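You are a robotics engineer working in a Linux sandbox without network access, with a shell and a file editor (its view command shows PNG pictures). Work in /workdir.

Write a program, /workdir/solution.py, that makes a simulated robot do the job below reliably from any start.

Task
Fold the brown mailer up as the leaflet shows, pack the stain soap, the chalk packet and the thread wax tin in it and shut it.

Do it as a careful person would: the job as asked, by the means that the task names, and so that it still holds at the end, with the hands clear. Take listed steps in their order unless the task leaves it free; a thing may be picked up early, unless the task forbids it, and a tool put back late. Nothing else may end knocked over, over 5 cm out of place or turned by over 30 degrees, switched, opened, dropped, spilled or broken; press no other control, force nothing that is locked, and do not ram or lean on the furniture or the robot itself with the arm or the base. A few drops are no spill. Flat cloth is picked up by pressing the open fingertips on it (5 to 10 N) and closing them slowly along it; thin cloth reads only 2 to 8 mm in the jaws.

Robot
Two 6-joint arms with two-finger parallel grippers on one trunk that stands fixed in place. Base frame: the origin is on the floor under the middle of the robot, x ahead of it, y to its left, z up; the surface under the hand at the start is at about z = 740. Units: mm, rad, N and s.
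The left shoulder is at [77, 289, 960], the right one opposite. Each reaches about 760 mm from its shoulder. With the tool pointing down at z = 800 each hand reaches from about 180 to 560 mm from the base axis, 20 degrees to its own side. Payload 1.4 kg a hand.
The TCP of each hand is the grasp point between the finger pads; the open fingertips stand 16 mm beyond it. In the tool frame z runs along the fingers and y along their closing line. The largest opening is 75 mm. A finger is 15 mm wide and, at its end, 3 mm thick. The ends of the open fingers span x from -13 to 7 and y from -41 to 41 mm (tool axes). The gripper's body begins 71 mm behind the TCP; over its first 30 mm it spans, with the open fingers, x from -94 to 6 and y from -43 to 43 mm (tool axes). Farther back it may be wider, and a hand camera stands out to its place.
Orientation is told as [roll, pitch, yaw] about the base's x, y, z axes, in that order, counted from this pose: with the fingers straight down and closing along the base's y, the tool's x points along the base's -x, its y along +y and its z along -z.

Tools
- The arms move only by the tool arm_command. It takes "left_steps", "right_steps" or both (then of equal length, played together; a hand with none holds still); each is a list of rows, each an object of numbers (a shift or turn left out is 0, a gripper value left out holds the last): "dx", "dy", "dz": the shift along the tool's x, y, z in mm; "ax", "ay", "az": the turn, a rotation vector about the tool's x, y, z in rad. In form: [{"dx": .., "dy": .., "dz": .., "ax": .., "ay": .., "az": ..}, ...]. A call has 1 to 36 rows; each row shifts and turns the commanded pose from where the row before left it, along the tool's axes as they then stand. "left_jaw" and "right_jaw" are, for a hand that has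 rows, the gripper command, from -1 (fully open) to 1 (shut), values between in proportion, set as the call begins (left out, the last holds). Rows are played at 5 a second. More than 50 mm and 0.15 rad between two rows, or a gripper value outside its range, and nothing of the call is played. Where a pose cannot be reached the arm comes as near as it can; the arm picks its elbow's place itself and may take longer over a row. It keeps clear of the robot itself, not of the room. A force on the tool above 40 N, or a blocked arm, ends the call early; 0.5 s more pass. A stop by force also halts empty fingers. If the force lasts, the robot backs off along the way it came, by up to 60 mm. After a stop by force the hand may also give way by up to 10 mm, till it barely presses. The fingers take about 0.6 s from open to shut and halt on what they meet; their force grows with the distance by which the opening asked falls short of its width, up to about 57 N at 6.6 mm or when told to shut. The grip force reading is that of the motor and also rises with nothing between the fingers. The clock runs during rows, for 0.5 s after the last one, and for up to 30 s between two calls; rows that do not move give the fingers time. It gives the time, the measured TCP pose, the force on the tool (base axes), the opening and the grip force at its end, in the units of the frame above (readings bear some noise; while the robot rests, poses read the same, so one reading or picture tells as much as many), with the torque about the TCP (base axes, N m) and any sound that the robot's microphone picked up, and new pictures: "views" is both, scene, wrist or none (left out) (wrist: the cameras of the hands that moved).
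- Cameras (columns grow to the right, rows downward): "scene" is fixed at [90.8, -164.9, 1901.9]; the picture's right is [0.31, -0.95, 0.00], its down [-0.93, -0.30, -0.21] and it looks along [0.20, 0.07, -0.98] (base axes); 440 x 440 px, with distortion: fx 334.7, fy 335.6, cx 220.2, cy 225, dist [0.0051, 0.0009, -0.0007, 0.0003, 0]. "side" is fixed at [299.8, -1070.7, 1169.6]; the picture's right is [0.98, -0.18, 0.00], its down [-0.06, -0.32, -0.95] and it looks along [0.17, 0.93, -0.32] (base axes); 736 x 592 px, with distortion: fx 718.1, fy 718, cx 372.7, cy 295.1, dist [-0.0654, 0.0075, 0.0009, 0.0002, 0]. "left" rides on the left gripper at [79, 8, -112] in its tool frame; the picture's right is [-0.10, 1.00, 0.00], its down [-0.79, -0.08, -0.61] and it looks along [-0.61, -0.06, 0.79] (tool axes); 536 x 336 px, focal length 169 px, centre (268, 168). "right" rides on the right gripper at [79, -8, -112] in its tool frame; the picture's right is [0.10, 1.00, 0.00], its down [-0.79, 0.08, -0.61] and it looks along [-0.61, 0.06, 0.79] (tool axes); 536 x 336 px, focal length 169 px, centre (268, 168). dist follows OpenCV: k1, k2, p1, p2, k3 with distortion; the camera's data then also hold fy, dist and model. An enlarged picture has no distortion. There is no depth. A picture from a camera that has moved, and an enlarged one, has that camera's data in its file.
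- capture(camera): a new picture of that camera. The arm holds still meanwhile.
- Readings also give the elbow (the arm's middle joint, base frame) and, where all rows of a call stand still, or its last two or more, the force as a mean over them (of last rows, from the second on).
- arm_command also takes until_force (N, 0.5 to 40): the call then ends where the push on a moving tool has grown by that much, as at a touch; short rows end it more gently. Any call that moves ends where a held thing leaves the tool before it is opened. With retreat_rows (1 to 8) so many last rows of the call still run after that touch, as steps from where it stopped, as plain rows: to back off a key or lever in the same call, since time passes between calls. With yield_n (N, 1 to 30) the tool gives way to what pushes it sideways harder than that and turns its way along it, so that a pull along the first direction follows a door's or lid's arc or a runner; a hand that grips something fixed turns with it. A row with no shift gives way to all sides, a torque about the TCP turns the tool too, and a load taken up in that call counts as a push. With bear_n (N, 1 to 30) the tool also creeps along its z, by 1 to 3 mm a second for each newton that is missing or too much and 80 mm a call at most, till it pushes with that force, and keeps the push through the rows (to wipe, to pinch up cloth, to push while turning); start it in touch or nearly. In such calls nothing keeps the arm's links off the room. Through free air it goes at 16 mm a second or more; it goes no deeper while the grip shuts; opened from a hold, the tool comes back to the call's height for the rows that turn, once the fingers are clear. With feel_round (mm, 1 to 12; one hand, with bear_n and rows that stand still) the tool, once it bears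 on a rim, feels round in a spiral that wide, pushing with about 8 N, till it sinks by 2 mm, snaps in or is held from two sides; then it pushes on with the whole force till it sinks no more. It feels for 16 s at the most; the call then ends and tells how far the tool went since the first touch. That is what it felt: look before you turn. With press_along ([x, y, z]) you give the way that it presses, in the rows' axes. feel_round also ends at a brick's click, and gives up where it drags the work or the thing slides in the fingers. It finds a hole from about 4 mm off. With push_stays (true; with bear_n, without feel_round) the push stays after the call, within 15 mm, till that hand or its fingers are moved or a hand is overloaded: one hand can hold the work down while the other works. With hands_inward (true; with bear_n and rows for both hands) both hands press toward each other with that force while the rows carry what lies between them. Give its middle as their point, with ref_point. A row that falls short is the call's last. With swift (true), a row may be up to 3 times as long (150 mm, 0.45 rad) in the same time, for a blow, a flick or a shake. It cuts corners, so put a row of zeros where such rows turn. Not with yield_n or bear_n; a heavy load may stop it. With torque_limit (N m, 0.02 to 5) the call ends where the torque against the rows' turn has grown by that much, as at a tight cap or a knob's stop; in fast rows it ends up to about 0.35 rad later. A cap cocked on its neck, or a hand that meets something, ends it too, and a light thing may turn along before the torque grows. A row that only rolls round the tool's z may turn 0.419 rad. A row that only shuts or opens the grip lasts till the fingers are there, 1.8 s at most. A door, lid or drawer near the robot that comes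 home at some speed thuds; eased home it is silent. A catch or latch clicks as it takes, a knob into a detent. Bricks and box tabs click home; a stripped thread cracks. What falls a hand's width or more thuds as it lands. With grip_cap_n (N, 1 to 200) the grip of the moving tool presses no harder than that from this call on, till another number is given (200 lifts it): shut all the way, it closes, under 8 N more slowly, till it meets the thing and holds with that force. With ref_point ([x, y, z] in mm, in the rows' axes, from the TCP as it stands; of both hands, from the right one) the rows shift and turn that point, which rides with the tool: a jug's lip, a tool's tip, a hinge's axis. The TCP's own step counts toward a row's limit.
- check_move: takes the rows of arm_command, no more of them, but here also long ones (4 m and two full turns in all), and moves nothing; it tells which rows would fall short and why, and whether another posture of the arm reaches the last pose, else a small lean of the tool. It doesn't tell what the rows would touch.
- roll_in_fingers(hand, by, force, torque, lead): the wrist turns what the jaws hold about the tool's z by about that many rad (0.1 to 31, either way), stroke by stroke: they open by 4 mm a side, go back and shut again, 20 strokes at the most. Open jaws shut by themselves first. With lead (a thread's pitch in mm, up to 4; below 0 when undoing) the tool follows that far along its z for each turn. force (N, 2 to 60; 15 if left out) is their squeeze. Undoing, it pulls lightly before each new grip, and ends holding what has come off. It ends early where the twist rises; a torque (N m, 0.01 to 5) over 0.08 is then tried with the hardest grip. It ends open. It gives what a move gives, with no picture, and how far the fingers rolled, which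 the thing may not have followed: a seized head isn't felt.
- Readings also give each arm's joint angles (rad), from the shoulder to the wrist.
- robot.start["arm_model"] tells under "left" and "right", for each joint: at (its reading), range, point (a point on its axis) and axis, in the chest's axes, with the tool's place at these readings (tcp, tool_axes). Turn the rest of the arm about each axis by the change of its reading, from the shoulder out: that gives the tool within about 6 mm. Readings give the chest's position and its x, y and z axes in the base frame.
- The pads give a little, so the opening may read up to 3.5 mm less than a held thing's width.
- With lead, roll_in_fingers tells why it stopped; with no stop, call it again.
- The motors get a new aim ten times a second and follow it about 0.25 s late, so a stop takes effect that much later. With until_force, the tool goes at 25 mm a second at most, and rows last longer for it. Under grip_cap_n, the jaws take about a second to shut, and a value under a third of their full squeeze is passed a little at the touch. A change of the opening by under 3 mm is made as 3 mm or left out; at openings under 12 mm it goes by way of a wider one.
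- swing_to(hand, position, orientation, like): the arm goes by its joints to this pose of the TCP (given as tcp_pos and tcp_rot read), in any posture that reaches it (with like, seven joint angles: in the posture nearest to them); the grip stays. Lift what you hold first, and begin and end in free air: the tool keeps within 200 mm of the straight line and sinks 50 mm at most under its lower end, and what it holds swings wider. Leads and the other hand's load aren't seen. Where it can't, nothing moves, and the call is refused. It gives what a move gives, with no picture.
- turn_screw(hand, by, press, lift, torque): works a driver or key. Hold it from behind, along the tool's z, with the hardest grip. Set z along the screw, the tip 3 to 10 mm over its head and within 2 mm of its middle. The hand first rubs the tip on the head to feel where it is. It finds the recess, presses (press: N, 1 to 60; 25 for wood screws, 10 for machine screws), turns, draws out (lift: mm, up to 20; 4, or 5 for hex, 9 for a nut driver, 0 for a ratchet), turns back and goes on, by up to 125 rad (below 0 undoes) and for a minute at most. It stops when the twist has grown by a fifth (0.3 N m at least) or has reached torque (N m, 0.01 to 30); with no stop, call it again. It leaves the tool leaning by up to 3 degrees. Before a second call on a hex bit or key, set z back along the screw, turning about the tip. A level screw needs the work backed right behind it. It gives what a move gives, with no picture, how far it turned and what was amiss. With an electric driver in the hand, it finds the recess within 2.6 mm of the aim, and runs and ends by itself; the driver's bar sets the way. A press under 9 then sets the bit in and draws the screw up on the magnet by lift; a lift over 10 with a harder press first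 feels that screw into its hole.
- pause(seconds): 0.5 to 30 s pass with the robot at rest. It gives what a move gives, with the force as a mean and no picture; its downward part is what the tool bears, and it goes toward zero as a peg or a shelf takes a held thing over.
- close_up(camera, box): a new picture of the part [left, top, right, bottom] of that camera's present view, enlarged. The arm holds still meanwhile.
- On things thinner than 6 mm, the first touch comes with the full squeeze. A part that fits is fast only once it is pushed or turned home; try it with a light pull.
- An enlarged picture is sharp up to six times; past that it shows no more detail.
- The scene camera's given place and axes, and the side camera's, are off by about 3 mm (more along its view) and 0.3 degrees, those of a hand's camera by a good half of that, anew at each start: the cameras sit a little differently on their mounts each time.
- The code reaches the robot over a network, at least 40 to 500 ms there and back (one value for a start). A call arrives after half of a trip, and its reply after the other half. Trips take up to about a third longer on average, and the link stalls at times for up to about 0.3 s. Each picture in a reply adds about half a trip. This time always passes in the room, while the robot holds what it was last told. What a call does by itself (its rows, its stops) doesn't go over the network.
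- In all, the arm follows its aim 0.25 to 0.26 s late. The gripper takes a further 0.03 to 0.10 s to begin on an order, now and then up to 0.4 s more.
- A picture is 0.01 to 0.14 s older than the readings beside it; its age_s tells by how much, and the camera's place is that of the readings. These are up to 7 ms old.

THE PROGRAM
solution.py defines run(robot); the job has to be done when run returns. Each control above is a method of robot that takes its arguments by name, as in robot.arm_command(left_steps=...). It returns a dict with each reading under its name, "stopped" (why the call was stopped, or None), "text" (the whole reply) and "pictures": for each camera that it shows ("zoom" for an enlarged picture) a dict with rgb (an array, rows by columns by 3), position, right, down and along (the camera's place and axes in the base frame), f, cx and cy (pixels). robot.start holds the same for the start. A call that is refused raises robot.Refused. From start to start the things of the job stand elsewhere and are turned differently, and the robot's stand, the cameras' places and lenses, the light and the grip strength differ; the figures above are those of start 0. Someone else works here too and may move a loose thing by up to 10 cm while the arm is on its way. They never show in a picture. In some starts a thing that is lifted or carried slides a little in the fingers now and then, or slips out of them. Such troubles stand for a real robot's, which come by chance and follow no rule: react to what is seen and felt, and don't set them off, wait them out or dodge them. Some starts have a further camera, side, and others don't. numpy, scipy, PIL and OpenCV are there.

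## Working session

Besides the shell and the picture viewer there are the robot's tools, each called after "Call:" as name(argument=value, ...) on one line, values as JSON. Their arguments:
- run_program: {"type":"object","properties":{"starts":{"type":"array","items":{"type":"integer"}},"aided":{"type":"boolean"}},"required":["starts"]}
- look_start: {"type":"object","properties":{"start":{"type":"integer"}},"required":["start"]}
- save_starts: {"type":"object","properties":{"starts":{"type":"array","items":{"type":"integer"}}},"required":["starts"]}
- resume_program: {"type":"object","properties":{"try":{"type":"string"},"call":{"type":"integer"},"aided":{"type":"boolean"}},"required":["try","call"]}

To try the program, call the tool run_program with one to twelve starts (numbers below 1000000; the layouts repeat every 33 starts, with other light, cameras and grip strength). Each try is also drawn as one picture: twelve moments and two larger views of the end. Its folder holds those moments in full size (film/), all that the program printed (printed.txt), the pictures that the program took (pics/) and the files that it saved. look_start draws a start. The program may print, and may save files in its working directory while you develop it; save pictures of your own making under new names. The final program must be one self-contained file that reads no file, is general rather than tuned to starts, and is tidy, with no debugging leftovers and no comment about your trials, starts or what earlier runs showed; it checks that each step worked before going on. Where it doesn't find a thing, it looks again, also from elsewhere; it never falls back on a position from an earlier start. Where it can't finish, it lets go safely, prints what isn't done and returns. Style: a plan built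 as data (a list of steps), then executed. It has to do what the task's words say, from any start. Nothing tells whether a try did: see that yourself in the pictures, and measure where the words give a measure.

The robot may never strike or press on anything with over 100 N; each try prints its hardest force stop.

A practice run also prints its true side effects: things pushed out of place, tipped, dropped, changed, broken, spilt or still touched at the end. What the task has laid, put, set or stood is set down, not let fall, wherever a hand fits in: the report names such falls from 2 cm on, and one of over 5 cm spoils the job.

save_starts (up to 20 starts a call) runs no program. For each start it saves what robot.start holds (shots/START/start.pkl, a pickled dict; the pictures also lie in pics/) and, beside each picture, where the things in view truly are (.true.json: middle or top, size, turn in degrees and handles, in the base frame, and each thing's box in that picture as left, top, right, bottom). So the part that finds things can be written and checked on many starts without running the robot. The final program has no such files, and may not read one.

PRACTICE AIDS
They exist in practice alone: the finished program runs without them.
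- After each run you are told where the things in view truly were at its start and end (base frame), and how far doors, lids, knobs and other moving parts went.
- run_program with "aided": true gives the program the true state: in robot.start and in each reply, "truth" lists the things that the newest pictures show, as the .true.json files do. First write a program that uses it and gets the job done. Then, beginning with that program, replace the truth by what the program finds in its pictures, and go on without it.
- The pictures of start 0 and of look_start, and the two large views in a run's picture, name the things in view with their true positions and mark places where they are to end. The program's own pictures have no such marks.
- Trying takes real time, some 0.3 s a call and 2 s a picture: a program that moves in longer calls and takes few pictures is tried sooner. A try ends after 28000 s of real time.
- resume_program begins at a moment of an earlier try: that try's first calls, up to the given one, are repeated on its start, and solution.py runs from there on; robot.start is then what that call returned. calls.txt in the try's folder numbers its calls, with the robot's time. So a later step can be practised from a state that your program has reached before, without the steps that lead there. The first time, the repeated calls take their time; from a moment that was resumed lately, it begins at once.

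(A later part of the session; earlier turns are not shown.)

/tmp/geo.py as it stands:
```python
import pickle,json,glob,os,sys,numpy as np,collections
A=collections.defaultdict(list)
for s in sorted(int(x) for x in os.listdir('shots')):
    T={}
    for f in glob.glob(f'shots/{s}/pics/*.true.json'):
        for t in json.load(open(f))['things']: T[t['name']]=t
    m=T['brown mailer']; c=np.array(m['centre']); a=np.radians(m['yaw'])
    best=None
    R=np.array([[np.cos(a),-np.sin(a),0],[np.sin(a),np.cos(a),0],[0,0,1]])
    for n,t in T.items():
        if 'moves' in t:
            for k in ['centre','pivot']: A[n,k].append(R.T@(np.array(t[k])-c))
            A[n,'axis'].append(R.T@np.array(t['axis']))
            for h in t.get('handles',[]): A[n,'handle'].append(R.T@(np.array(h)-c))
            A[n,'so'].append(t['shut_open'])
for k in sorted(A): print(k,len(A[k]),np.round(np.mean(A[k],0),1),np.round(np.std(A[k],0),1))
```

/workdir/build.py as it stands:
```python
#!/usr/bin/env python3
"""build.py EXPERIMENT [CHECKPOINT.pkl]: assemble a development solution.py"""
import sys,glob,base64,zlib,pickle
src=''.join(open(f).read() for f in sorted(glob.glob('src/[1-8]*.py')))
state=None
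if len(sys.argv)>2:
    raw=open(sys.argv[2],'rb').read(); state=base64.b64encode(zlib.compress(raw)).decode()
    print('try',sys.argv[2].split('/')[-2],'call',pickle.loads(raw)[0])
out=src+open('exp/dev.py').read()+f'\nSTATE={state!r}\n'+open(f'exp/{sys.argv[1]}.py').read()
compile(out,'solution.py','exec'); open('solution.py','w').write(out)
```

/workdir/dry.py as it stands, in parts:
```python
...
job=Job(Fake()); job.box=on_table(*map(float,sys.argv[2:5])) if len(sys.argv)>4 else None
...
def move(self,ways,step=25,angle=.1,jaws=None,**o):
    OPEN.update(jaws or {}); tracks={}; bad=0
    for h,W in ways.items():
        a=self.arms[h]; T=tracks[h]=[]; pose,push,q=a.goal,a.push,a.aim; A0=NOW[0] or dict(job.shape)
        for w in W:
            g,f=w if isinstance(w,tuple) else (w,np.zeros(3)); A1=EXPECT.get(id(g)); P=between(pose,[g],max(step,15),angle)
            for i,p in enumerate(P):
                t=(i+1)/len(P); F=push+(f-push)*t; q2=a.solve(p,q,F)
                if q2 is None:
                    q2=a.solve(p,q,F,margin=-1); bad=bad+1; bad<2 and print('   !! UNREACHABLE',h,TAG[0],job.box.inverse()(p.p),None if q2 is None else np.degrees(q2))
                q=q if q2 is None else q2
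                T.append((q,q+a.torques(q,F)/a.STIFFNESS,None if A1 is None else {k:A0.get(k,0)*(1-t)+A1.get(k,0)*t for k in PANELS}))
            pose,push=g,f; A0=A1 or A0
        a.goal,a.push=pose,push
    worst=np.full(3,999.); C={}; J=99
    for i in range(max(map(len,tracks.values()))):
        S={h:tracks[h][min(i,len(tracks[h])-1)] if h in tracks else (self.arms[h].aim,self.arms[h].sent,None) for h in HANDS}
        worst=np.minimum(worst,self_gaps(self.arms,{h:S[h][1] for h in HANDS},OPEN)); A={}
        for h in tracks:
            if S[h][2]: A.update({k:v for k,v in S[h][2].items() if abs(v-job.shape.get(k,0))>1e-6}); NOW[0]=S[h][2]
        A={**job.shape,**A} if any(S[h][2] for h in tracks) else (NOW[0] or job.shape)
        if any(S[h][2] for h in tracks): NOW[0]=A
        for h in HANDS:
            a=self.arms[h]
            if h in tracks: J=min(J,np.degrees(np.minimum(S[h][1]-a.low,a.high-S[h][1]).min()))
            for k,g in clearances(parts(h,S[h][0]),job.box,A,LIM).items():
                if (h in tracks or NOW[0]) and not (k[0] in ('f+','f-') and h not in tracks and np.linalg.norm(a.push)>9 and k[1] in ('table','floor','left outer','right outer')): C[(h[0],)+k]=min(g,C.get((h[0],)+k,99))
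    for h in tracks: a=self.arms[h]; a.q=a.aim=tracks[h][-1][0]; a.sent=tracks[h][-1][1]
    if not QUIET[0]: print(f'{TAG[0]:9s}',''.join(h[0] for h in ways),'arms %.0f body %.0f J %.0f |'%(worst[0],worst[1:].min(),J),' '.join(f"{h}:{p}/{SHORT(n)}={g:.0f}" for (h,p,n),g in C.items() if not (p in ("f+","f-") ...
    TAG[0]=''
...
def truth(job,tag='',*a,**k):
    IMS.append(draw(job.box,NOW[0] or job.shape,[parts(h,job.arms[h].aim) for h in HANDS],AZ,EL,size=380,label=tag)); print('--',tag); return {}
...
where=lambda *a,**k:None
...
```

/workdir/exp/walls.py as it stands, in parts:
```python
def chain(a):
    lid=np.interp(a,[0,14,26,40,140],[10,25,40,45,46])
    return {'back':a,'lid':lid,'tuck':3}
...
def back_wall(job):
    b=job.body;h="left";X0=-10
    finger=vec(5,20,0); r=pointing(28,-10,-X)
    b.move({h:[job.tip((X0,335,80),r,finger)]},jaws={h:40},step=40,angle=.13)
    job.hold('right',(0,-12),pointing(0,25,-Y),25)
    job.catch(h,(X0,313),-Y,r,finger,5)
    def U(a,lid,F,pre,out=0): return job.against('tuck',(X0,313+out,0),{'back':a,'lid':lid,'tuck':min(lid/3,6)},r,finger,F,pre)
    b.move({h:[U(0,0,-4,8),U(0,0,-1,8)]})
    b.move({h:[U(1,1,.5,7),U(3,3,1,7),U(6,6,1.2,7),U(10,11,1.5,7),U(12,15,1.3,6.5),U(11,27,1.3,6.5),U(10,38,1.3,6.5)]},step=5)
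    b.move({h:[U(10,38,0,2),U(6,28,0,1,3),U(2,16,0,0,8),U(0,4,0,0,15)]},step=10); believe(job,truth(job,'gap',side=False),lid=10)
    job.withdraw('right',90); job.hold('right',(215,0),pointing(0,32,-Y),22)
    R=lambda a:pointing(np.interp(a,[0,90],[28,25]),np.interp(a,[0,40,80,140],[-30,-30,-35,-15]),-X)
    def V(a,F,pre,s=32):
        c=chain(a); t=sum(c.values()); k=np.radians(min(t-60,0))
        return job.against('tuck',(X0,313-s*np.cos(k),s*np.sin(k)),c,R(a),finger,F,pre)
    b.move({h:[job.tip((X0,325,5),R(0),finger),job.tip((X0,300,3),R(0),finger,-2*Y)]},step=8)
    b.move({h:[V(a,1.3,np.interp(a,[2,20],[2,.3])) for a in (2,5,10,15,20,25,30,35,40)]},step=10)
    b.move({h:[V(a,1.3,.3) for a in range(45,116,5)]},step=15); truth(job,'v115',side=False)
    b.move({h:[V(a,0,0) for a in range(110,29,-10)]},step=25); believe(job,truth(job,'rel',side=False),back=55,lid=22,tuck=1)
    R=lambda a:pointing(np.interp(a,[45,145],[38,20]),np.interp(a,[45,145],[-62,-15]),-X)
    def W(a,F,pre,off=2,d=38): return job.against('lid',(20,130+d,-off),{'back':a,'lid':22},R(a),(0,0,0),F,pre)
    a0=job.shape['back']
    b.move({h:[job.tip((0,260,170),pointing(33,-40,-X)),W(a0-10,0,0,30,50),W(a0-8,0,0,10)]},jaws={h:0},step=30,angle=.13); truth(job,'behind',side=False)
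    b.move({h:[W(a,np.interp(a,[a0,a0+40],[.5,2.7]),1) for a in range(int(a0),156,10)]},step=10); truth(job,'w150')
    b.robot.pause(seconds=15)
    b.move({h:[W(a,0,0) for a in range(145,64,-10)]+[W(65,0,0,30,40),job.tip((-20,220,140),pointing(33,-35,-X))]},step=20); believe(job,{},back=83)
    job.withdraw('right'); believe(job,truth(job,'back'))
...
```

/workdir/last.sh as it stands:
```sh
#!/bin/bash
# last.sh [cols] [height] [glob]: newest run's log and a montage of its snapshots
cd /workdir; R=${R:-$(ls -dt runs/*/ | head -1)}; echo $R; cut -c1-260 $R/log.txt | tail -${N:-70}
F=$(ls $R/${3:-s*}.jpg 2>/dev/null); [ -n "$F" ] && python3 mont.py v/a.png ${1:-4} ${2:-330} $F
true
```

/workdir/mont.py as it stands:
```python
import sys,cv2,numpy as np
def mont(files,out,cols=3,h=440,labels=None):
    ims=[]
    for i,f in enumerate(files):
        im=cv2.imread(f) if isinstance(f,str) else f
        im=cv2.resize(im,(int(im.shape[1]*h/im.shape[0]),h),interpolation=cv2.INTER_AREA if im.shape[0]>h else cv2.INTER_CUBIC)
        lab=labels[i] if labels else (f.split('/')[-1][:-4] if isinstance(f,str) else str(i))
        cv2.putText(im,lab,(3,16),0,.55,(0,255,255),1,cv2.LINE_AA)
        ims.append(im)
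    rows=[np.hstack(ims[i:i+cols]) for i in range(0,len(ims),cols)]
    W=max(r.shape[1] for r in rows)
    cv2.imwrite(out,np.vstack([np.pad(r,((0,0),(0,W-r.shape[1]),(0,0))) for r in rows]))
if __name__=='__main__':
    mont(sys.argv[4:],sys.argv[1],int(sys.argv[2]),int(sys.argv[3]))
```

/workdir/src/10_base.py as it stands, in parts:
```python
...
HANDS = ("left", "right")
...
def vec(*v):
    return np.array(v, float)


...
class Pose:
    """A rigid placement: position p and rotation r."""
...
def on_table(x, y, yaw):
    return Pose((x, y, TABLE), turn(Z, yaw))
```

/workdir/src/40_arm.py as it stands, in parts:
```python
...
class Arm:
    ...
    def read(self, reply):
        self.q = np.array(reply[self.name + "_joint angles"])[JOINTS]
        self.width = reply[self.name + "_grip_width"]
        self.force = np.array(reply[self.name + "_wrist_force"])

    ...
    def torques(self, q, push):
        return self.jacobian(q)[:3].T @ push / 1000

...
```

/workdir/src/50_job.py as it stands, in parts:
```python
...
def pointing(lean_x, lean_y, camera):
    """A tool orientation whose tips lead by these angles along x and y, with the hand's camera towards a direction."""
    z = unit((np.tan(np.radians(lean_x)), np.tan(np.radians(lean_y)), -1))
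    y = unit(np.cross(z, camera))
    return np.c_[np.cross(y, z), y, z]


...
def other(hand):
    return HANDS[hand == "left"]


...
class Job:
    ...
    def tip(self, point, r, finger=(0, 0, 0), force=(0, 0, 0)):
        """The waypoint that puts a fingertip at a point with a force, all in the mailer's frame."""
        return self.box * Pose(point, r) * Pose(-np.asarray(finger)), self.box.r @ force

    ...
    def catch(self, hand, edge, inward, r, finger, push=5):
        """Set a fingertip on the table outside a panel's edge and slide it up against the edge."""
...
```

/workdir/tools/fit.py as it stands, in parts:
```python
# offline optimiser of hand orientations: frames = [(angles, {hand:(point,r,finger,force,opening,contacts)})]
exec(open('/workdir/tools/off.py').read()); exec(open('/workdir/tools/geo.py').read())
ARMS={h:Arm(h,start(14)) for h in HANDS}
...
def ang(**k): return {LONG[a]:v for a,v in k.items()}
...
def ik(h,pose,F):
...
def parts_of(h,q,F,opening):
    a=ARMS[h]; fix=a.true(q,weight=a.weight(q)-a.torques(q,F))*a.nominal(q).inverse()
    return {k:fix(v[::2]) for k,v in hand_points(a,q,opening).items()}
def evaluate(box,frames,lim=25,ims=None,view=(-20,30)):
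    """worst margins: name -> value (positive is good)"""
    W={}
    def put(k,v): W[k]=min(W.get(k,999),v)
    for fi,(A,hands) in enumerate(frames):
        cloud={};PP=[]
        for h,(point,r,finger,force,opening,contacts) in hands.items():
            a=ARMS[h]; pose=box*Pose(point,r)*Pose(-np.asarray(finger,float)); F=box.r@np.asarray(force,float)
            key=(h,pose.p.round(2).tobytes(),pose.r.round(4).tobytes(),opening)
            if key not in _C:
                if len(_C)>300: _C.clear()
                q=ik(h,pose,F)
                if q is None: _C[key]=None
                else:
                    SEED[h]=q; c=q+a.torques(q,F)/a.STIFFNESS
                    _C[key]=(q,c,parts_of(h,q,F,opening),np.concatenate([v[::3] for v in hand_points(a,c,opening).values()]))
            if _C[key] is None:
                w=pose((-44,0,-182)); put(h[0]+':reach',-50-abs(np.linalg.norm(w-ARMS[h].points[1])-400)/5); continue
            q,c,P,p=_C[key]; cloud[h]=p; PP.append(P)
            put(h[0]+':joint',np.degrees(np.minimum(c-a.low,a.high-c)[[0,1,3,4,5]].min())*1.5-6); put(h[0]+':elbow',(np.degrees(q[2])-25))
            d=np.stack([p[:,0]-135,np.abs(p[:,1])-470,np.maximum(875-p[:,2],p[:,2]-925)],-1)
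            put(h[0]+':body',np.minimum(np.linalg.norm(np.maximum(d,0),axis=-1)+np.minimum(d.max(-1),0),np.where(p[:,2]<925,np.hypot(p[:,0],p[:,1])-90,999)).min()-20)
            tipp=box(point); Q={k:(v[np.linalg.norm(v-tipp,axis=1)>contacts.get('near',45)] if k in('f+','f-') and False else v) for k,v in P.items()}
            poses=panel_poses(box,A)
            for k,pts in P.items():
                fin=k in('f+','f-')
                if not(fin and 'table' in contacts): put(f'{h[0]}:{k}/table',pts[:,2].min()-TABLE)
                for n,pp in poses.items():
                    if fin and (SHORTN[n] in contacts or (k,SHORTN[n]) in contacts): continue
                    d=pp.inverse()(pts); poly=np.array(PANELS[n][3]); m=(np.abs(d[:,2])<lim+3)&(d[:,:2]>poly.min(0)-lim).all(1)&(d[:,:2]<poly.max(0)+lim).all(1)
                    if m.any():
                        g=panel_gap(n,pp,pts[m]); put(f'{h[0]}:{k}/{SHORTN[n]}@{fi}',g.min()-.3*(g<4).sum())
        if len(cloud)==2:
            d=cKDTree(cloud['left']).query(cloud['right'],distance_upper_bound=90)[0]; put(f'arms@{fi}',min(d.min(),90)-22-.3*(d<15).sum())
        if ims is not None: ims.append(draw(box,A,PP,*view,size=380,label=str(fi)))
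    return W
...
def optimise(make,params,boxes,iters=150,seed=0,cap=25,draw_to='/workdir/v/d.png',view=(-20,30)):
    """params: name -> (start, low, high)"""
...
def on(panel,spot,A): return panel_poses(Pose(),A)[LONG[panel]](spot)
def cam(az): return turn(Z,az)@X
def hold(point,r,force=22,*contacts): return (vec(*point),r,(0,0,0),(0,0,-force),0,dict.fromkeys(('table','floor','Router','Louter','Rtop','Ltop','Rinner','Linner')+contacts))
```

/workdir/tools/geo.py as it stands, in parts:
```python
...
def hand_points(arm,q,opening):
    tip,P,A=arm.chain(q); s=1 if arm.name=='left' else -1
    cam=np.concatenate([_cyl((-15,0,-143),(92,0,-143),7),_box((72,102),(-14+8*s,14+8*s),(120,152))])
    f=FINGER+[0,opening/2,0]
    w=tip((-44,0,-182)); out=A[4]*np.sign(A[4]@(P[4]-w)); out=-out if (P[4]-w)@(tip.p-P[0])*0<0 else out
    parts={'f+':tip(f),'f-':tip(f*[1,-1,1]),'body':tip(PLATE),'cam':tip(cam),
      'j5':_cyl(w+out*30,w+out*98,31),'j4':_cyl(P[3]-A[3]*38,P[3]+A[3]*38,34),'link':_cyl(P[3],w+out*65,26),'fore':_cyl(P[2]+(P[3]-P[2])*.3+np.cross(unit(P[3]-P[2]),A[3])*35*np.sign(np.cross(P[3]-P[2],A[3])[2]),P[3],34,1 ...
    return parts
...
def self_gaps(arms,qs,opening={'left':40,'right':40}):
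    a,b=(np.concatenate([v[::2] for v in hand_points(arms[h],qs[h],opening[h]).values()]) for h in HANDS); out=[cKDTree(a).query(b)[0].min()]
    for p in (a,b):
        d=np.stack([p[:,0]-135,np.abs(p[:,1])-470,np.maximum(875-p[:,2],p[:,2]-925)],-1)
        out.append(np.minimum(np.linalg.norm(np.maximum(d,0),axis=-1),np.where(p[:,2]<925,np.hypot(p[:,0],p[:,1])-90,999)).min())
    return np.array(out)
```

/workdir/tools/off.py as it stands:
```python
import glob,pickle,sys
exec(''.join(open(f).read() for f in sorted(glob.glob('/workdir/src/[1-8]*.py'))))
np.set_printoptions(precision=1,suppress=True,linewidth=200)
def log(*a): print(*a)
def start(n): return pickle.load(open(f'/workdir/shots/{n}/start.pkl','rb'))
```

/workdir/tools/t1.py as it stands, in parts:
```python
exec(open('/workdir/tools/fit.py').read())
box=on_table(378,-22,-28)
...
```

Call:
resume_program(try="034_start14", call=67, aided=true)

```text
start 14: the program ran to its end; ended at 225 s after 17 calls; force stops 0; side effects: order box flap is still touched; order box right inner is still touched; picture: runs/035_start14/film.png
truly, at the start (base frame, mm): brown mailer middle [464.0, -52.0, 741.0], turned 4.0 degrees; stain soap middle [251.0, 278.0, 749.0], turned -108.0 degrees; brown mailer inside top [464.0, -48.0, 743.0], turned 4.0 degrees; chalk packet middle [346.0, 364.0, 748.0], turned -63.0 degrees; thread wax tin middle [315.0, -324.0, 748.0], turned 17.0 degrees; brown mailer left lid wing middle [334.0, 131.0, 741.0], turned to 0.0 degrees (shut 90.0, open 0.0); brown mailer left front ear middle [343.0, -154.0, 741.0], turned to -0.0 degrees (shut 90.0, open 0.0); brown mailer left back ear middle [331.0, 35.0, 741.0], turned to 0.0 degrees (shut 90.0, open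 0.0); brown mailer left wall top middle [288.0, -63.0, 741.0], turned to 0.0 degrees (shut 90.0, open 0.0); brown mailer left outer wall middle [326.0, -60.0, 741.0], turned to 0.0 degrees (shut 90.0, open 0.0); brown mailer left inner wall middle [251.0, -65.0, 741.0], turned to 0.0 degrees (shut 90.0, open 0.0); brown mailer lid middle [452.0, 138.0, 741.0], turned to -0.0 degrees (shut 90.0, open 0.0); brown mailer tuck flap middle [446.0, 229.0, 741.0], turned to -0.0 degrees (shut 90.0, open 0.0); brown mailer back wall middle [458.0, 44.0, 741.0], turned to -0.0 degrees (shut 90.0, open 0.0); brown mailer front wall middle [470.0, -147.0, 741.0], turned to 0.0 degrees (shut 90.0, open 0.0); brown mailer right lid wing middle [570.0, 146.0, 741.0], turned to 0.0 degrees (shut 90.0, open 0.0)
truly, at the end (base frame, mm): brown mailer middle [381.0, -21.0, 742.0], turned -28.0 degrees; stain soap middle [251.0, 278.0, 749.0], turned -108.0 degrees; brown mailer inside top [383.0, -18.0, 743.0], turned -28.0 degrees; chalk packet middle [346.0, 364.0, 748.0], turned -63.0 degrees; thread wax tin middle [315.0, -324.0, 748.0], turned 17.0 degrees; brown mailer right inner wall middle [569.0, -122.0, 741.0], turned to 0.7 degrees (shut 90.0, open 0.0); brown mailer tuck flap middle [329.0, -118.0, 854.0], turned to 3.1 degrees (shut 90.0, open 0.0); brown mailer right wall top middle [536.0, -104.0, 741.0], turned to -0.7 degrees (shut 90.0, open 0.0); brown mailer right outer wall middle [502.0, -87.0, 742.0], turned to -0.0 degrees (shut 90.0, open 0.0); brown mailer right front ear middle [460.0, -144.0, 774.0], turned to -8.2 degrees (shut 90.0, open 0.0); brown mailer right back ear middle [516.0, -40.0, 772.0], turned to 0.1 degrees (shut 90.0, open 0.0); brown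 mailer lid middle [369.0, -42.0, 825.0], turned to 45.3 degrees (shut 90.0, open 0.0); brown mailer right lid wing middle [473.0, -98.0, 825.0], turned to 0.1 degrees (shut 90.0, open 0.0); brown mailer front wall middle [349.0, -80.0, 775.0], turned to 81.2 degrees (shut 90.0, open 0.0); brown mailer left lid wing middle [265.0, 13.0, 825.0], turned to 0.1 degrees (shut 90.0, open 0.0); brown mailer left front ear middle [235.0, -23.0, 774.0], turned to -8.2 degrees (shut 90.0, open 0.0)
truly, parts that move: brown mailer left lid wing turns from 90 (shut) to 0 (open) degrees: 0 at the start, 0 to 0.1 on the way, 0.1 at the end; brown mailer left front ear turns from 90 (shut) to 0 (open) degrees: -0 at the start, -20.2 to 0.2 on the way, -8.2 at the end; brown mailer left back ear turns from 90 (shut) to 0 (open) degrees: 0 at the start, 0 to 0.1 on the way, 0.1 at the end; brown mailer left wall top turns from 90 (shut) to 0 (open) degrees: 0 at the start, 0 to 0 on the way, -0 at the end; brown mailer left outer wall turns from 90 (shut) to 0 (open) degrees: 0 at the start, 0 to 0 on the way, 0 at the end; brown mailer left inner wall turns from 90 (shut) to 0 (open) degrees: 0 at the start, 0 to 0 on the way, 0 at the end; brown mailer lid turns from 90 (shut) to 0 (open) degrees: -0 at the start, -0 to 45.3 on the way, 45.3 at the end; brown mailer tuck flap turns from 90 (shut) to 0 (open) degrees: -0 at the start, -0.1 to 6.2 on the way, 3.1 at the end
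```

```bash
cd /workdir && ./last.sh 5 260
```

```text
runs/035_start14/
  land [-14.1 323.    1.1] catch [-14.4 313.6   1.4] felt [-0.1 -5.  -5. ]
[78] gap: front=81 Lfe=-8 Rfe=-8 lid=7 | ? Ltop,Linner,Rtop,Rinner,Rwing | ([381.0, -21.0, 741.0], -28.0, 0)
   note 84 ['left hand out of reach, approached as far as the arm can: row 30 (row 30: the arm would meet the other arm; short by 3.0 mm and 0.0 rad)']
Traceback (most recent call last):
  File "solution.py", line 850, in run
    try: experiment(job)
         ~~~~~~~~~~^^^^^
  File "solution.py", line 908, in experiment
    back_wall(job); clear(job); believe(job,truth(job,'end')); log(job.locate(),job.box.p,job.box.yaw); checkpoint(job,'walls')
    ~~~~~~~~~^^^^^
  File "solution.py", line 893, in back_wall
    b.move({h:[V(a,1.3,.3) for a in range(45,116,5)]},step=15); truth(job,'v115',side=False)
    ~~~~~~^^^^^^^^^^^^^^^^^^^^^^^^^^^^^^^^^^^^^^^^^^^^^^^^^^^^
  File "solution.py", line 566, in move
    self.play(commands, **options)
    ~~~~~~~~~^^^^^^^^^^^^^^^^^^^^^
  File "solution.py", line 537, in play
    raise Failed(f"the arm was stopped: {self.reply['stopped'] or [k + str(v) for k, v in self.reply.items() if 'as far as' in k]}")
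<run_path>.Failed: the arm was stopped: ['left hand out of reach, approached as far as the arm canrow 30 (row 30: the arm would meet the other arm; short by 3.0 mm and 0.0 rad)']
```

View /workdir/v/a.png

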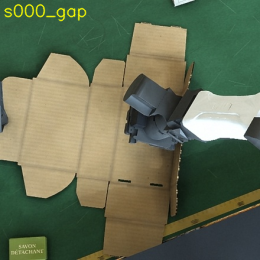

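```bash
cd /workdir && python3 - <<'E'
s=open('dry.py').read()
s=s.replace("worst=np.minimum(worst,self_gaps(self.arms,{h:S[h][1] for h in HANDS},OPEN)); A={}","worst=np.minimum(worst,self_gaps(self.arms,{h:S[h][1] for h in HANDS},OPEN)); A={}\n        if any(np.abs(S[h][1]-S[h][0]).max()>.05 for h in HANDS): worst=np.minimum(worst,self_gaps(self.arms,{h:S[h][1 if h in tracks else 0] for h in HANDS},OPEN))")
open('dry.py','w').write(s)
s=open('tools/fit.py').read()
s=s.replace("np.concatenate([v[::3] for v in hand_points(a,c,opening).values()]))","np.concatenate([v[::3] for v in hand_points(a,c,opening).values()]+[v[::2] for v in parts_of(h,q,F,opening).values()]))")
open('tools/fit.py','w').write(s)
E
./dry.py walls 378 -22 -28 2>&1 | tail -26 | cut -c1-120
```

```text
          r arms 242 body 122 J 56 | r:f+/floor=0 r:f-/floor=0
          l arms 227 body 122 J 59 | l:f+/tuck=7
          l arms 227 body 122 J 67 | l:f+/tuck=5 l:f-/tuck=4
          l arms 197 body 122 J 63 | l:f+/tuck=0 l:f-/tuck=3
          l arms 182 body 122 J 59 | l:f+/tuck=0 l:f-/tuck=3
          l arms 132 body 122 J 45 | l:f+/tuck=0 l:f-/tuck=7
          l arms 149 body 122 J 48 | l:f+/tuck=0 l:f-/tuck=7
-- gap
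          r arms 232 body 144 J 58 | r:f+/floor=0 r:f-/floor=0
          r arms 284 body 175 J 53 | 
          r arms 297 body 251 J 53 | r:f+/Rinner=0 r:f-/Rinner=0
          l arms 296 body 251 J 46 | l:f-/tuck=0 l:f+/tuck=5
          l arms 209 body 199 J 39 | l:f+/tuck=0 l:f-/tuck=0 r:f+/Rinner=0 r:f-/Rinner=0
          l arms 48 body 64 J 40 | l:f+/tuck=0 r:f+/Rinner=0 r:f-/Rinner=0 l:f-/tuck=8
-- v115
          l arms 48 body 76 J 39 | l:f+/tuck=0 r:f+/Rinner=0 r:f-/Rinner=0 l:f-/tuck=7
-- rel
          l arms 184 body 223 J 24 | r:f+/Rinner=0 r:f-/Rinner=0 l:f-/lid=7
-- behind
          l arms 68 body 124 J 27 | l:f+/lid=0 l:f-/lid=0 r:f+/Rinner=0 r:f-/Rinner=0
-- w150
          l arms 69 body 131 J 33 | l:f+/lid=0 l:f-/lid=0 r:f+/Rinner=0 r:f-/Rinner=0
          r arms 269 body 212 J 51 | r:f+/Rinner=0 r:f-/Rinner=0
-- back
          l arms 332 body 143 J 24 | 
          lr arms 438 body 114 J 16 | 
```

```bash
cd /workdir && cat > tools/t1.py <<'E'
exec(open('/workdir/tools/fit.py').read())
box=on_table(378,-22,-28)
a=ARMS['right']; pose=box*Pose((215,0,3),pointing(0,32,-Y)); q=ik('right',pose,-22*Z); c=q+a.torques(q,-22*Z)/a.STIFFNESS
for bk in (100,110,115):
  A=ang(back=bk,lid=46,tuck=3); l=ARMS['left']; p=box*Pose(on('tuck',(-10,281,0),A),pointing(25,np.interp(bk,[80,140],[-35,-15]),-X))*Pose(-vec(5,20,0)); ql=ik('left',p,np.zeros(3))
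  L=hand_points(l,ql,40)
  for nm,qq in(('cmd',c),('act',q)):
    R=hand_points(a,qq,0); print(bk,nm,sorted([(round(cKDTree(v).query(w)[0].min()),k,j) for k,v in L.items() for j,w in R.items()])[:4])
    P=a.chain(qq)[1]; print('   seg',[(k,round(min(np.linalg.norm(v-(P[i]+(P[i+1]-P[i])*t),axis=1).min() for t in np.linspace(0,1,30)))) for i in (1,2) for k,v in L.items() if k in('body','j5','j4','cam')])
E
python3 tools/t1.py
```

```text
100 cmd [(62, 'f-', 'fore'), (71, 'body', 'fore'), (94, 'f+', 'fore'), (100, 'j5', 'fore')]
   seg [('body', 147), ('cam', 207), ('j5', 165), ('j4', 212), ('body', 109), ('cam', 193), ('j5', 154), ('j4', 212)]
100 act [(72, 'f-', 'fore'), (77, 'body', 'fore'), (86, 'f-', 'j4'), (87, 'j5', 'fore')]
   seg [('body', 170), ('cam', 222), ('j5', 171), ('j4', 211), ('body', 106), ('cam', 195), ('j5', 132), ('j4', 204)]
110 cmd [(47, 'f-', 'fore'), (55, 'body', 'fore'), (63, 'j5', 'fore'), (75, 'f+', 'fore')]
   seg [('body', 128), ('cam', 186), ('j5', 120), ('j4', 181), ('body', 82), ('cam', 172), ('j5', 110), ('j4', 181)]
110 act [(56, 'j5', 'fore'), (71, 'f-', 'fore'), (74, 'body', 'fore'), (88, 'f+', 'j4')]
   seg [('body', 154), ('cam', 204), ('j5', 130), ('j4', 181), ('body', 94), ('cam', 180), ('j5', 93), ('j4', 176)]
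115 cmd [(46, 'j5', 'fore'), (47, 'f-', 'fore'), (54, 'body', 'fore'), (70, 'f+', 'fore')]
   seg [('body', 122), ('cam', 180), ('j5', 101), ('j4', 167), ('body', 75), ('cam', 165), ('j5', 89), ('j4', 167)]
115 act [(45, 'j5', 'fore'), (77, 'f-', 'fore'), (77, 'link', 'fore'), (78, 'body', 'fore')]
   seg [('body', 151), ('cam', 199), ('j5', 113), ('j4', 168), ('body', 96), ('cam', 177), ('j5', 78), ('j4', 165)]
```

```bash
cd /workdir && python3 - <<'E'
s=open('tools/geo.py').read()
s=s.replace('''    a,b=(np.concatenate([v[::2] for v in hand_points(arms[h],qs[h],opening[h]).values()]) for h in HANDS); out=[cKDTree(a).query(b)[0].min()]''','''    a,b=(np.concatenate([v[::2] for v in hand_points(arms[h],qs[h],opening[h]).values()]) for h in HANDS); out=[min(cKDTree(a).query(b)[0].min(),fore_gap(arms['left'],qs['left'],b),fore_gap(arms['right'],qs['right'],a))]''')
s+='''
def fore_gap(arm,q,pts):
    P=arm.chain(q)[1]; e=P[3]-P[2]; t=np.clip((pts-P[2])@e/(e@e),0,.8)
    return np.linalg.norm(pts-P[2]-t[:,None]*e,axis=1).min()-65
'''
open('tools/geo.py','w').write(s)
s=open('tools/fit.py').read()
s=s.replace("cloud[h]=p; PP.append(P)","cloud[h]=p; QS[h]=(q,c); PP.append(P)").replace("cloud={};PP=[]","cloud={};PP=[];QS={}")
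s=s.replace("        if ims is not None:","        if len(cloud)==2: put(f'fore@{fi}',min(fore_gap(ARMS[h],q,cloud[other(h)]) for h in HANDS for q in QS[h])-22)\n        if ims is not None:")
open('tools/fit.py','w').write(s)
s=open('exp/walls.py').read()
s=s.replace("range(45,116,5)]},step=15)","range(45,101,5)]},step=15)").replace("for a in range(110,29,-10)]","for a in range(95,24,-10)]").replace("back=55,lid=22","back=46,lid=22")
open('exp/walls.py','w').write(s)
E
./dry.py walls 378 -22 -28 2>&1 | cut -c1-120; ./build.py walls runs/034_start14/ck_front.pkl
```

```text
          l arms 397 body 105 J 18 | 
          l arms 375 body 114 J 56 | l:f+/floor=0 l:f-/floor=0
          r arms 139 body 105 J 19 | 
          r arms 119 body 125 J 45 | r:f+/front=8 r:f-/front=7
          r arms 119 body 126 J 58 | r:f+/front=0 r:f-/front=4
          r arms 95 body 131 J 60 | r:f+/front=0 r:f-/front=0
          r arms 77 body 134 J 66 | r:f+/front=0 r:f-/front=1
          r arms 68 body 134 J 59 | r:f+/front=2 r:f-/front=0
          r arms 109 body 125 J 50 | r:f-/front=1 r:f+/front=2
-- set
          r arms 97 body 108 J 50 | r:f+/front=0 r:f-/table=-4 r:f-/front=0
          r arms 40 body 134 J 57 | r:f-/front=0
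-- at150
          r arms 31 body 131 J 60 | r:f-/front=0
          r arms 101 body 131 J 43 | r:f-/front=0
          l arms 138 body 147 J 51 | l:f+/floor=0 l:f-/floor=0
-- front
          l arms 199 body 147 J 51 | 
          r arms 267 body 118 J 44 | 
          r arms 242 body 122 J 56 | r:f+/floor=0 r:f-/floor=0
          l arms 224 body 122 J 59 | l:f+/tuck=7
          l arms 221 body 122 J 67 | l:f+/tuck=5 l:f-/tuck=4
          l arms 197 body 122 J 63 | l:f+/tuck=0 l:f-/tuck=3
          l arms 182 body 122 J 59 | l:f+/tuck=0 l:f-/tuck=3
          l arms 132 body 122 J 45 | l:f+/tuck=0 l:f-/tuck=7
          l arms 149 body 122 J 48 | l:f+/tuck=0 l:f-/tuck=7
-- gap
          r arms 228 body 144 J 58 | r:f+/floor=0 r:f-/floor=0
          r arms 281 body 175 J 53 | 
          r arms 297 body 251 J 53 | r:f+/Rinner=0 r:f-/Rinner=0
          l arms 296 body 251 J 46 | l:f-/tuck=0 l:f+/tuck=5
          l arms 191 body 199 J 39 | l:f+/tuck=0 l:f-/tuck=0 r:f+/Rinner=0 r:f-/Rinner=0
          l arms 37 body 97 J 40 | l:f+/tuck=0 r:f+/Rinner=0 r:f-/Rinner=0 l:f-/tuck=8
-- v115
          l arms 46 body 113 J 39 | l:f+/tuck=0 l:f-/tuck=7 r:f+/Rinner=0 r:f-/Rinner=0
-- rel
          l arms 194 body 231 J 24 | r:f+/Rinner=0 r:f-/Rinner=0 l:f-/lid=7
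-- behind
          l arms 44 body 126 J 24 | l:f+/lid=0 l:f-/lid=0 r:f+/Rinner=0 r:f-/Rinner=0
-- w150
          l arms 40 body 131 J 33 | l:f+/lid=0 l:f-/lid=0 r:f+/Rinner=0 r:f-/Rinner=0
          r arms 269 body 212 J 51 | r:f+/Rinner=0 r:f-/Rinner=0
-- back
          l arms 332 body 143 J 24 | 
          lr arms 438 body 114 J 16 | 
try 034_start14 call 67
```

Call:
resume_program(try="034_start14", call=67, aided=true)

```text
start 14: the program ran to its end; ended at 231 s after 21 calls; force stops 1, the hardest at 40 N; side effects: order box flap is still touched; order box right inner is still touched; picture: runs/036_start14/film.png
truly, at the start (base frame, mm): brown mailer middle [464.0, -52.0, 741.0], turned 4.0 degrees; stain soap middle [251.0, 278.0, 749.0], turned -108.0 degrees; brown mailer inside top [464.0, -48.0, 743.0], turned 4.0 degrees; chalk packet middle [346.0, 364.0, 748.0], turned -63.0 degrees; thread wax tin middle [315.0, -324.0, 748.0], turned 17.0 degrees; brown mailer left lid wing middle [334.0, 131.0, 741.0], turned to 0.0 degrees (shut 90.0, open 0.0); brown mailer left front ear middle [343.0, -154.0, 741.0], turned to -0.0 degrees (shut 90.0, open 0.0); brown mailer left back ear middle [331.0, 35.0, 741.0], turned to 0.0 degrees (shut 90.0, open 0.0); brown mailer left wall top middle [288.0, -63.0, 741.0], turned to 0.0 degrees (shut 90.0, open 0.0); brown mailer left outer wall middle [326.0, -60.0, 741.0], turned to 0.0 degrees (shut 90.0, open 0.0); brown mailer left inner wall middle [251.0, -65.0, 741.0], turned to 0.0 degrees (shut 90.0, open 0.0); brown mailer lid middle [452.0, 138.0, 741.0], turned to -0.0 degrees (shut 90.0, open 0.0); brown mailer tuck flap middle [446.0, 229.0, 741.0], turned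 to -0.0 degrees (shut 90.0, open 0.0); brown mailer back wall middle [458.0, 44.0, 741.0], turned to -0.0 degrees (shut 90.0, open 0.0); brown mailer front wall middle [470.0, -147.0, 741.0], turned to 0.0 degrees (shut 90.0, open 0.0); brown mailer right lid wing middle [570.0, 146.0, 741.0], turned to 0.0 degrees (shut 90.0, open 0.0)
truly, at the end (base frame, mm): brown mailer middle [379.0, -35.0, 747.0], turned -27.0 degrees; stain soap middle [251.0, 278.0, 749.0], turned -108.0 degrees; brown mailer inside top [381.0, -32.0, 748.0], turned -27.0 degrees; chalk packet middle [346.0, 364.0, 748.0], turned -63.0 degrees; thread wax tin middle [315.0, -324.0, 748.0], turned 17.0 degrees; brown mailer tuck flap middle [498.0, 186.0, 846.0], turned to 3.4 degrees (shut 90.0, open 0.0); brown mailer right inner wall middle [568.0, -133.0, 742.0], turned to 0.2 degrees (shut 90.0, open 0.0); brown mailer right wall top middle [535.0, -116.0, 742.0], turned to -0.2 degrees (shut 90.0, open 0.0); brown mailer right outer wall middle [502.0, -98.0, 742.0], turned to 2.8 degrees (shut 90.0, open 0.0); brown mailer lid middle [463.0, 122.0, 791.0], turned to 27.3 degrees (shut 90.0, open 0.0); brown mailer right front ear middle [461.0, -157.0, 773.0], turned to -8.2 degrees (shut 90.0, open 0.0); brown mailer right back ear middle [536.0, -10.0, 746.0], turned to 2.1 degrees (shut 90.0, open 0.0); brown mailer left lid wing middle [358.0, 177.0, 797.0], turned to 0.1 degrees (shut 90.0, open 0.0); brown mailer right lid wing middle [567.0, 69.0, 786.0], turned to 0.1 degrees (shut 90.0, open 0.0); brown mailer back wall middle [423.0, 50.0, 752.0], turned to 8.4 degrees (shut 90.0, open 0.0); brown mailer front wall middle [350.0, -95.0, 781.0], turned to 81.1 degrees (shut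 90.0, open 0.0)
truly, parts that move: brown mailer left lid wing turns from 90 (shut) to 0 (open) degrees: 0 at the start, 0 to 0.1 on the way, 0.1 at the end; brown mailer left front ear turns from 90 (shut) to 0 (open) degrees: -0 at the start, -8.3 to -0 on the way, -8.2 at the end; brown mailer left back ear turns from 90 (shut) to 0 (open) degrees: 0 at the start, 0 to 0.1 on the way, 0.1 at the end; brown mailer left wall top turns from 90 (shut) to 0 (open) degrees: 0 at the start, 0 to 0 on the way, -0 at the end; brown mailer left outer wall turns from 90 (shut) to 0 (open) degrees: 0 at the start, 0 to 0 on the way, 0 at the end; brown mailer left inner wall turns from 90 (shut) to 0 (open) degrees: 0 at the start, 0 to 0 on the way, 0 at the end; brown mailer lid turns from 90 (shut) to 0 (open) degrees: -0 at the start, -0 to 44.4 on the way, 27.3 at the end; brown mailer tuck flap turns from 90 (shut) to 0 (open) degrees: -0 at the start, -0.2 to 6.3 on the way, 3.4 at the end
```

```bash
cd /workdir && ./last.sh 5 260
```

```text
runs/036_start14/
  land [-15.6 321.7   0.6] catch [-15.5 313.3   1.4] felt [-0. -5. -5.]
[78] gap: front=81 Lfe=-8 Rfe=-8 lid=7 | ? Ltop,Linner,Rtop,Rinner,Rwing | ([381.0, -21.0, 741.0], -28.0, 0)
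[85] v115: front=81 Lfe=-8 Rfe=-8 Rtop=-1 Rinner=1 lid=44 tuck=3 | ? back,Lbe,Louter,Ltop,Linner | ([381.0, -21.0, 742.0], -28.0, 0)
[87] rel: front=81 back=46 Rfe=-8 Rtop=-1 Rinner=1 lid=23 tuck=1 | ? Lfe,Lbe,Louter,Ltop,Linner | ([381.0, -21.0, 742.0], -28.0, 0)
   note 88 ['stops so far: 1, the hardest at 40 N']
Traceback (most recent call last):
  File "solution.py", line 850, in run
    try: experiment(job)
         ~~~~~~~~~~^^^^^
  File "solution.py", line 908, in experiment
    back_wall(job); clear(job); believe(job,truth(job,'end')); log(job.locate(),job.box.p,job.box.yaw); checkpoint(job,'walls')
    ~~~~~~~~~^^^^^
  File "solution.py", line 898, in back_wall
    b.move({h:[job.tip((0,260,170),pointing(33,-40,-X)),W(a0-10,0,0,30,50),W(a0-8,0,0,10)]},jaws={h:0},step=30,angle=.13); truth(job,'behind',side=False)
    ~~~~~~^^^^^^^^^^^^^^^^^^^^^^^^^^^^^^^^^^^^^^^^^^^^^^^^^^^^^^^^^^^^^^^^^^^^^^^^^^^^^^^^^^^^^^^^^^^^^^^^^^^^^^^^^^^^^^^
  File "solution.py", line 566, in move
    self.play(commands, **options)
    ~~~~~~~~~^^^^^^^^^^^^^^^^^^^^^
  File "solution.py", line 537, in play
    raise Failed(f"the arm was stopped: {self.reply['stopped'] or [k + str(v) for k, v in self.reply.items() if 'as far as' in k]}")
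<run_path>.Failed: the arm was stopped: stopped in row 9 (right hand): the force on the tool passed its limit at 40 N (the readings are from after the stop); the commanded pose is now the measured one
```

View /workdir/v/a.png

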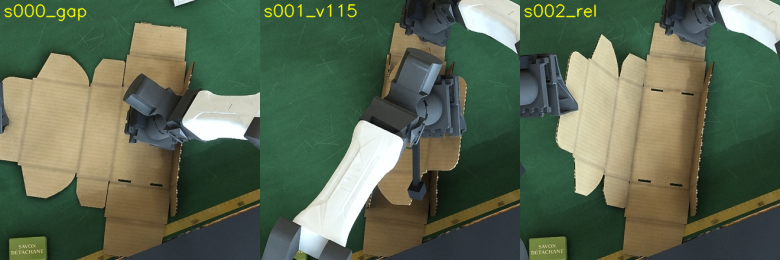

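```bash
cd /workdir && python3 - <<'E'
s=open('exp/walls.py').read()
s=s.replace("for a in range(95,24,-10)]},step=25);","for a in range(95,34,-10)]+[V(35,0,0,-25),V(30,0,0,-45)]},step=25); where(job,'right');")
s=s.replace("[job.tip((0,260,170),pointing(33,-40,-X)),W(a0-10,0,0,30,50)","[job.tip((0,260,150),pointing(33,-40,-X)),W(a0-10,0,0,30,50)")
s=s.replace("    job.catch(h,(X0,313),-Y,r,finger,5)","    where(job,'right'); job.catch(h,(X0,313),-Y,r,finger,5)")
s=s.replace("truth(job,'w150')","truth(job,'w150'); where(job,'right','left')")
open('exp/walls.py','w').write(s)
E
./dry.py walls 378 -22 -28 2>&1 | cut -c1-120 | tail -12; ./build.py walls runs/034_start14/ck_front.pkl
```

```text
-- v115
          l arms 46 body 113 J 19 | l:f+/tuck=0 l:f-/tuck=7 r:f+/Rinner=0 r:f-/Rinner=0
-- rel
          l arms 194 body 241 J 23 | r:f+/Rinner=0 r:f-/Rinner=0 l:f-/lid=7
-- behind
          l arms 44 body 126 J 24 | l:f+/lid=0 l:f-/lid=0 r:f+/Rinner=0 r:f-/Rinner=0
-- w150
          l arms 40 body 131 J 33 | l:f+/lid=0 l:f-/lid=0 r:f+/Rinner=0 r:f-/Rinner=0
          r arms 269 body 212 J 51 | r:f+/Rinner=0 r:f-/Rinner=0
-- back
          l arms 332 body 143 J 24 | 
          lr arms 438 body 114 J 16 | 
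try 034_start14 call 67
```

Call:
resume_program(try="034_start14", call=67, aided=true)

```text
start 14: the program ran to its end; ended at 271 s after 35 calls; force stops 0; side effects: none; picture: runs/037_start14/film.png
truly, at the start (base frame, mm): brown mailer middle [464.0, -52.0, 741.0], turned 4.0 degrees; stain soap middle [251.0, 278.0, 749.0], turned -108.0 degrees; brown mailer inside top [464.0, -48.0, 743.0], turned 4.0 degrees; chalk packet middle [346.0, 364.0, 748.0], turned -63.0 degrees; thread wax tin middle [315.0, -324.0, 748.0], turned 17.0 degrees; brown mailer left lid wing middle [334.0, 131.0, 741.0], turned to 0.0 degrees (shut 90.0, open 0.0); brown mailer left front ear middle [343.0, -154.0, 741.0], turned to -0.0 degrees (shut 90.0, open 0.0); brown mailer left back ear middle [331.0, 35.0, 741.0], turned to 0.0 degrees (shut 90.0, open 0.0); brown mailer left wall top middle [288.0, -63.0, 741.0], turned to 0.0 degrees (shut 90.0, open 0.0); brown mailer left outer wall middle [326.0, -60.0, 741.0], turned to 0.0 degrees (shut 90.0, open 0.0); brown mailer left inner wall middle [251.0, -65.0, 741.0], turned to 0.0 degrees (shut 90.0, open 0.0); brown mailer lid middle [452.0, 138.0, 741.0], turned to -0.0 degrees (shut 90.0, open 0.0); brown mailer tuck flap middle [446.0, 229.0, 741.0], turned to -0.0 degrees (shut 90.0, open 0.0); brown mailer back wall middle [458.0, 44.0, 741.0], turned to -0.0 degrees (shut 90.0, open 0.0); brown mailer front wall middle [470.0, -147.0, 741.0], turned to 0.0 degrees (shut 90.0, open 0.0); brown mailer right lid wing middle [570.0, 146.0, 741.0], turned to 0.0 degrees (shut 90.0, open 0.0)
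truly, at the end (base frame, mm): brown mailer middle [381.0, -21.0, 741.0], turned -28.0 degrees; stain soap middle [251.0, 278.0, 749.0], turned -108.0 degrees; brown mailer inside top [383.0, -18.0, 743.0], turned -28.0 degrees; chalk packet middle [346.0, 364.0, 748.0], turned -63.0 degrees; thread wax tin middle [315.0, -324.0, 748.0], turned 17.0 degrees; brown mailer left lid wing middle [294.0, 67.0, 865.0], turned to 0.0 degrees (shut 90.0, open 0.0); brown mailer left back ear middle [299.0, 96.0, 775.0], turned to -5.4 degrees (shut 90.0, open 0.0); brown mailer right front ear middle [459.0, -146.0, 773.0], turned to -8.2 degrees (shut 90.0, open 0.0); brown mailer front wall middle [348.0, -83.0, 775.0], turned to 75.6 degrees (shut 90.0, open 0.0); brown mailer left inner wall middle [193.0, 79.0, 742.0], turned to -0.0 degrees (shut 90.0, open 0.0); brown mailer tuck flap middle [380.0, -24.0, 946.0], turned to 1.3 degrees (shut 90.0, open 0.0); brown mailer left wall top middle [226.0, 62.0, 742.0], turned to -0.0 degrees (shut 90.0, open 0.0); brown mailer left outer wall middle [259.0, 44.0, 742.0], turned to 0.0 degrees (shut 90.0, open 0.0); brown mailer left front ear middle [234.0, -26.0, 773.0], turned to -8.2 degrees (shut 90.0, open 0.0); brown mailer lid middle [398.0, 11.0, 865.0], turned to 26.2 degrees (shut 90.0, open 0.0); brown mailer back wall middle [410.0, 33.0, 776.0], turned to 89.2 degrees (shut 90.0, open 0.0)
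truly, parts that move: brown mailer left lid wing turns from 90 (shut) to 0 (open) degrees: 0 at the start, 0 to 0.1 on the way, 0 at the end; brown mailer left front ear turns from 90 (shut) to 0 (open) degrees: -0 at the start, -8.3 to -0 on the way, -8.2 at the end; brown mailer left back ear turns from 90 (shut) to 0 (open) degrees: 0 at the start, -5.4 to 0.1 on the way, -5.4 at the end; brown mailer left wall top turns from 90 (shut) to 0 (open) degrees: 0 at the start, 0 to 0 on the way, -0 at the end; brown mailer left outer wall turns from 90 (shut) to 0 (open) degrees: 0 at the start, 0 to 0 on the way, 0 at the end; brown mailer left inner wall turns from 90 (shut) to 0 (open) degrees: 0 at the start, 0 to 0 on the way, -0 at the end; brown mailer lid turns from 90 (shut) to 0 (open) degrees: -0 at the start, -0 to 46.9 on the way, 26.2 at the end; brown mailer tuck flap turns from 90 (shut) to 0 (open) degrees: -0 at the start, -0.1 to 6.2 on the way, 1.3 at the end
```

```bash
cd /workdir && ./last.sh 5 260
```

```text
runs/037_start14/
     r tip [ -2.2 -22.    0.9] miss [ -2.2 -10.   -2.1] read [  0.9   1.5 -29.8] felt [  0.    0.2 -25. ] w 0.0
  land [-14.2 322.7   1.3] catch [-14.7 313.4   1.8] felt [-0.1 -5.  -4.9]
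[78] gap: front=81 Lfe=-8 Rfe=-8 lid=7 | ? Ltop,Linner,Rtop,Rinner,Rwing | ([381.0, -21.0, 741.0], -28.0, 0)
[85] v115: front=81 Lfe=-8 Rfe=-8 Rtop=-1 Rinner=1 lid=47 tuck=3 | ? back,Lbe,Louter,Ltop,Linner | ([381.0, -21.0, 742.0], -28.0, 0)
     r tip [208.7  -8.1   0.4] miss [-6.3 -8.1 -2.6] read [  1.9   1.8 -27.4] felt [  0.1  -0.1 -20.8] w 0.0
[87] rel: front=81 back=45 Rfe=-8 Rtop=-1 Rinner=1 lid=24 tuck=2 | ? Lfe,Lbe,Louter,Ltop,Linner | ([381.0, -21.0, 742.0], -28.0, 0)
[89] behind: back=45 Rfe=-8 Rtop=-1 Rinner=1 lid=24 tuck=1 | ? front,Lfe,Louter,Ltop,Linner | ([381.0, -21.0, 742.0], -28.0, 0)
[92] w150: front=78 back=140 Rfe=-8 Rbe=-8 Rtop=-1 Rinner=1 lid=22 tuck=1 | ? Lfe,Lbe,Louter,Ltop,Linner | ([381.0, -21.0, 741.0], -28.0, 0)
     r tip [208.9  -8.3   0.3] miss [-6.1 -8.3 -2.7] read [  1.4   2.5 -28.1] felt [  0.   -0.1 -20.7] w 0.0
     l tip [ 12.9 -23.4  58.9] miss [-7.1 14.2 21. ] read [  9.   -5.  -14.3] felt [  4.1  -3.9 -13.9] w 0.0
[97] back: front=76 back=89 Rfe=-8 Lbe=-5 Rbe=-5 Rtop=-1 lid=26 | ? Lfe,Louter,Ltop,Linner,tuck | ([381.0, -21.0, 741.0], -28.0, 0)
[101] end: front=76 back=89 Lfe=-8 Rfe=-8 Lbe=-5 lid=26 tuck=1 | ? Rbe,Router,Rtop,Rinner,Rwing | ([381.0, -21.0, 741.0], -28.0, 0)
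0.7 [377.8 -21.7 740. ] -28.0
checkpoint walls at call 102
```

View /workdir/v/a.png

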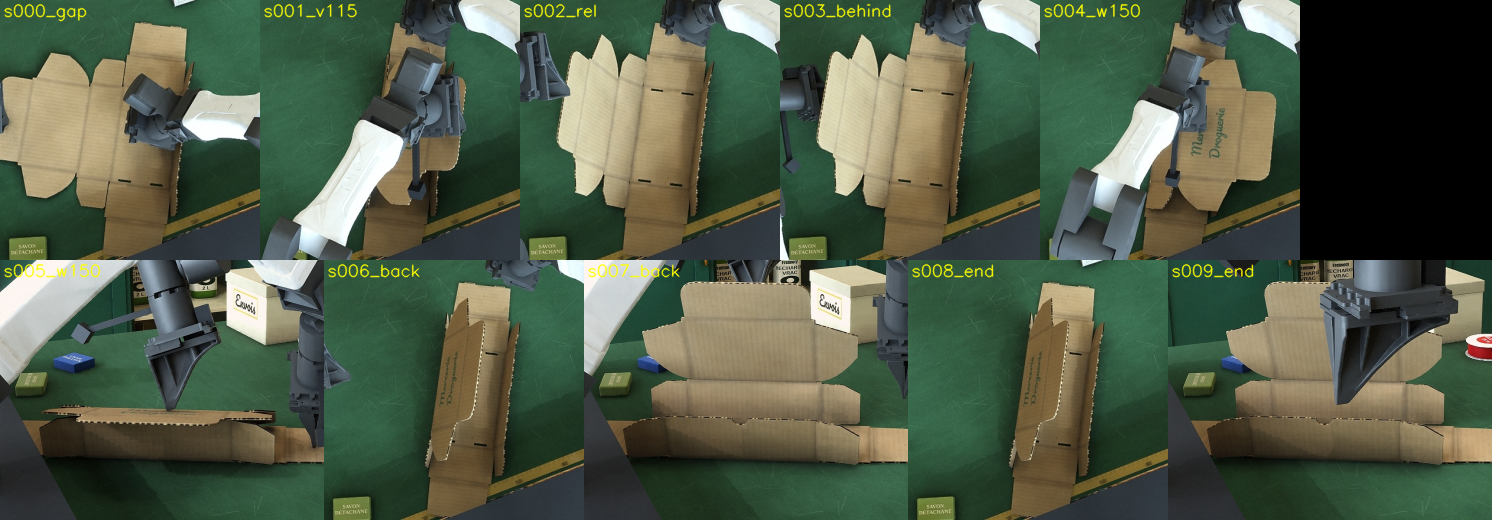

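```bash
cd /workdir && cat > tools/o2.py <<'E'
exec(open('/workdir/tools/fit.py').read())
BOX=[on_table(410,0,-90)]
S=dict(front=78,back=86,lid=26)
def make_back(hx,hy,lx,ly,az,a0,a1,a2,b0,b1,b2,c0,c2,rad,z):
    H=hold((hx,hy,3),pointing(lx,ly,cam(az)),16); F=[]
    for a in (-8,30,70,110,150):
        A=ang(**S,Rbe=a); I=lambda *v:np.interp(a,[-8,70,150][::1 if len(v)==3 else 2],v)
        F.append((A,{'left':H,'right':(on('Rbe',(100+rad,61.5+z,-7),A),pointing(I(a0,a1,a2),I(b0,b1,b2),cam(I(c0,c2))),(0,0,0),(0,0,0),0,dict.fromkeys(['Rbe']))}))
    return F
optimise(make_back,dict(hx=(-150,-200,-60),hy=(0,-30,30),lx=(20,-10,40),ly=(10,-10,40),az=(-130,-200,-60),a0=(-35,-55,0),a1=(-30,-55,0),a2=(-10,-40,20),b0=(0,-25,30),b1=(15,-10,45),b2=(30,0,50),c0=(-90,-200,20),c2=(-90,-200,20),rad=(42,35,48),z=(30,25,36)),BOX,iters=500,view=(30,35))
E
python3 tools/o2.py
```

```text
{'hx': -151, 'hy': -10, 'lx': 31, 'ly': 7, 'az': -60, 'a0': -49, 'a1': -55, 'a2': -40, 'b0': -9, 'b1': 34, 'b2': 45, 'c0': -78, 'c2': -172, 'rad': 36, 'z': 28} 
   0|r:body/Rfe@4=18 0|r:body/Rwing@4=18 0|r:body/Rwing@3=19 0|r:f+/back@4=21 0|r:f-/back@4=21 0|r:body/Rfe@3=24 0|r:body/Rwing@1=25 0|r:joint=26
```

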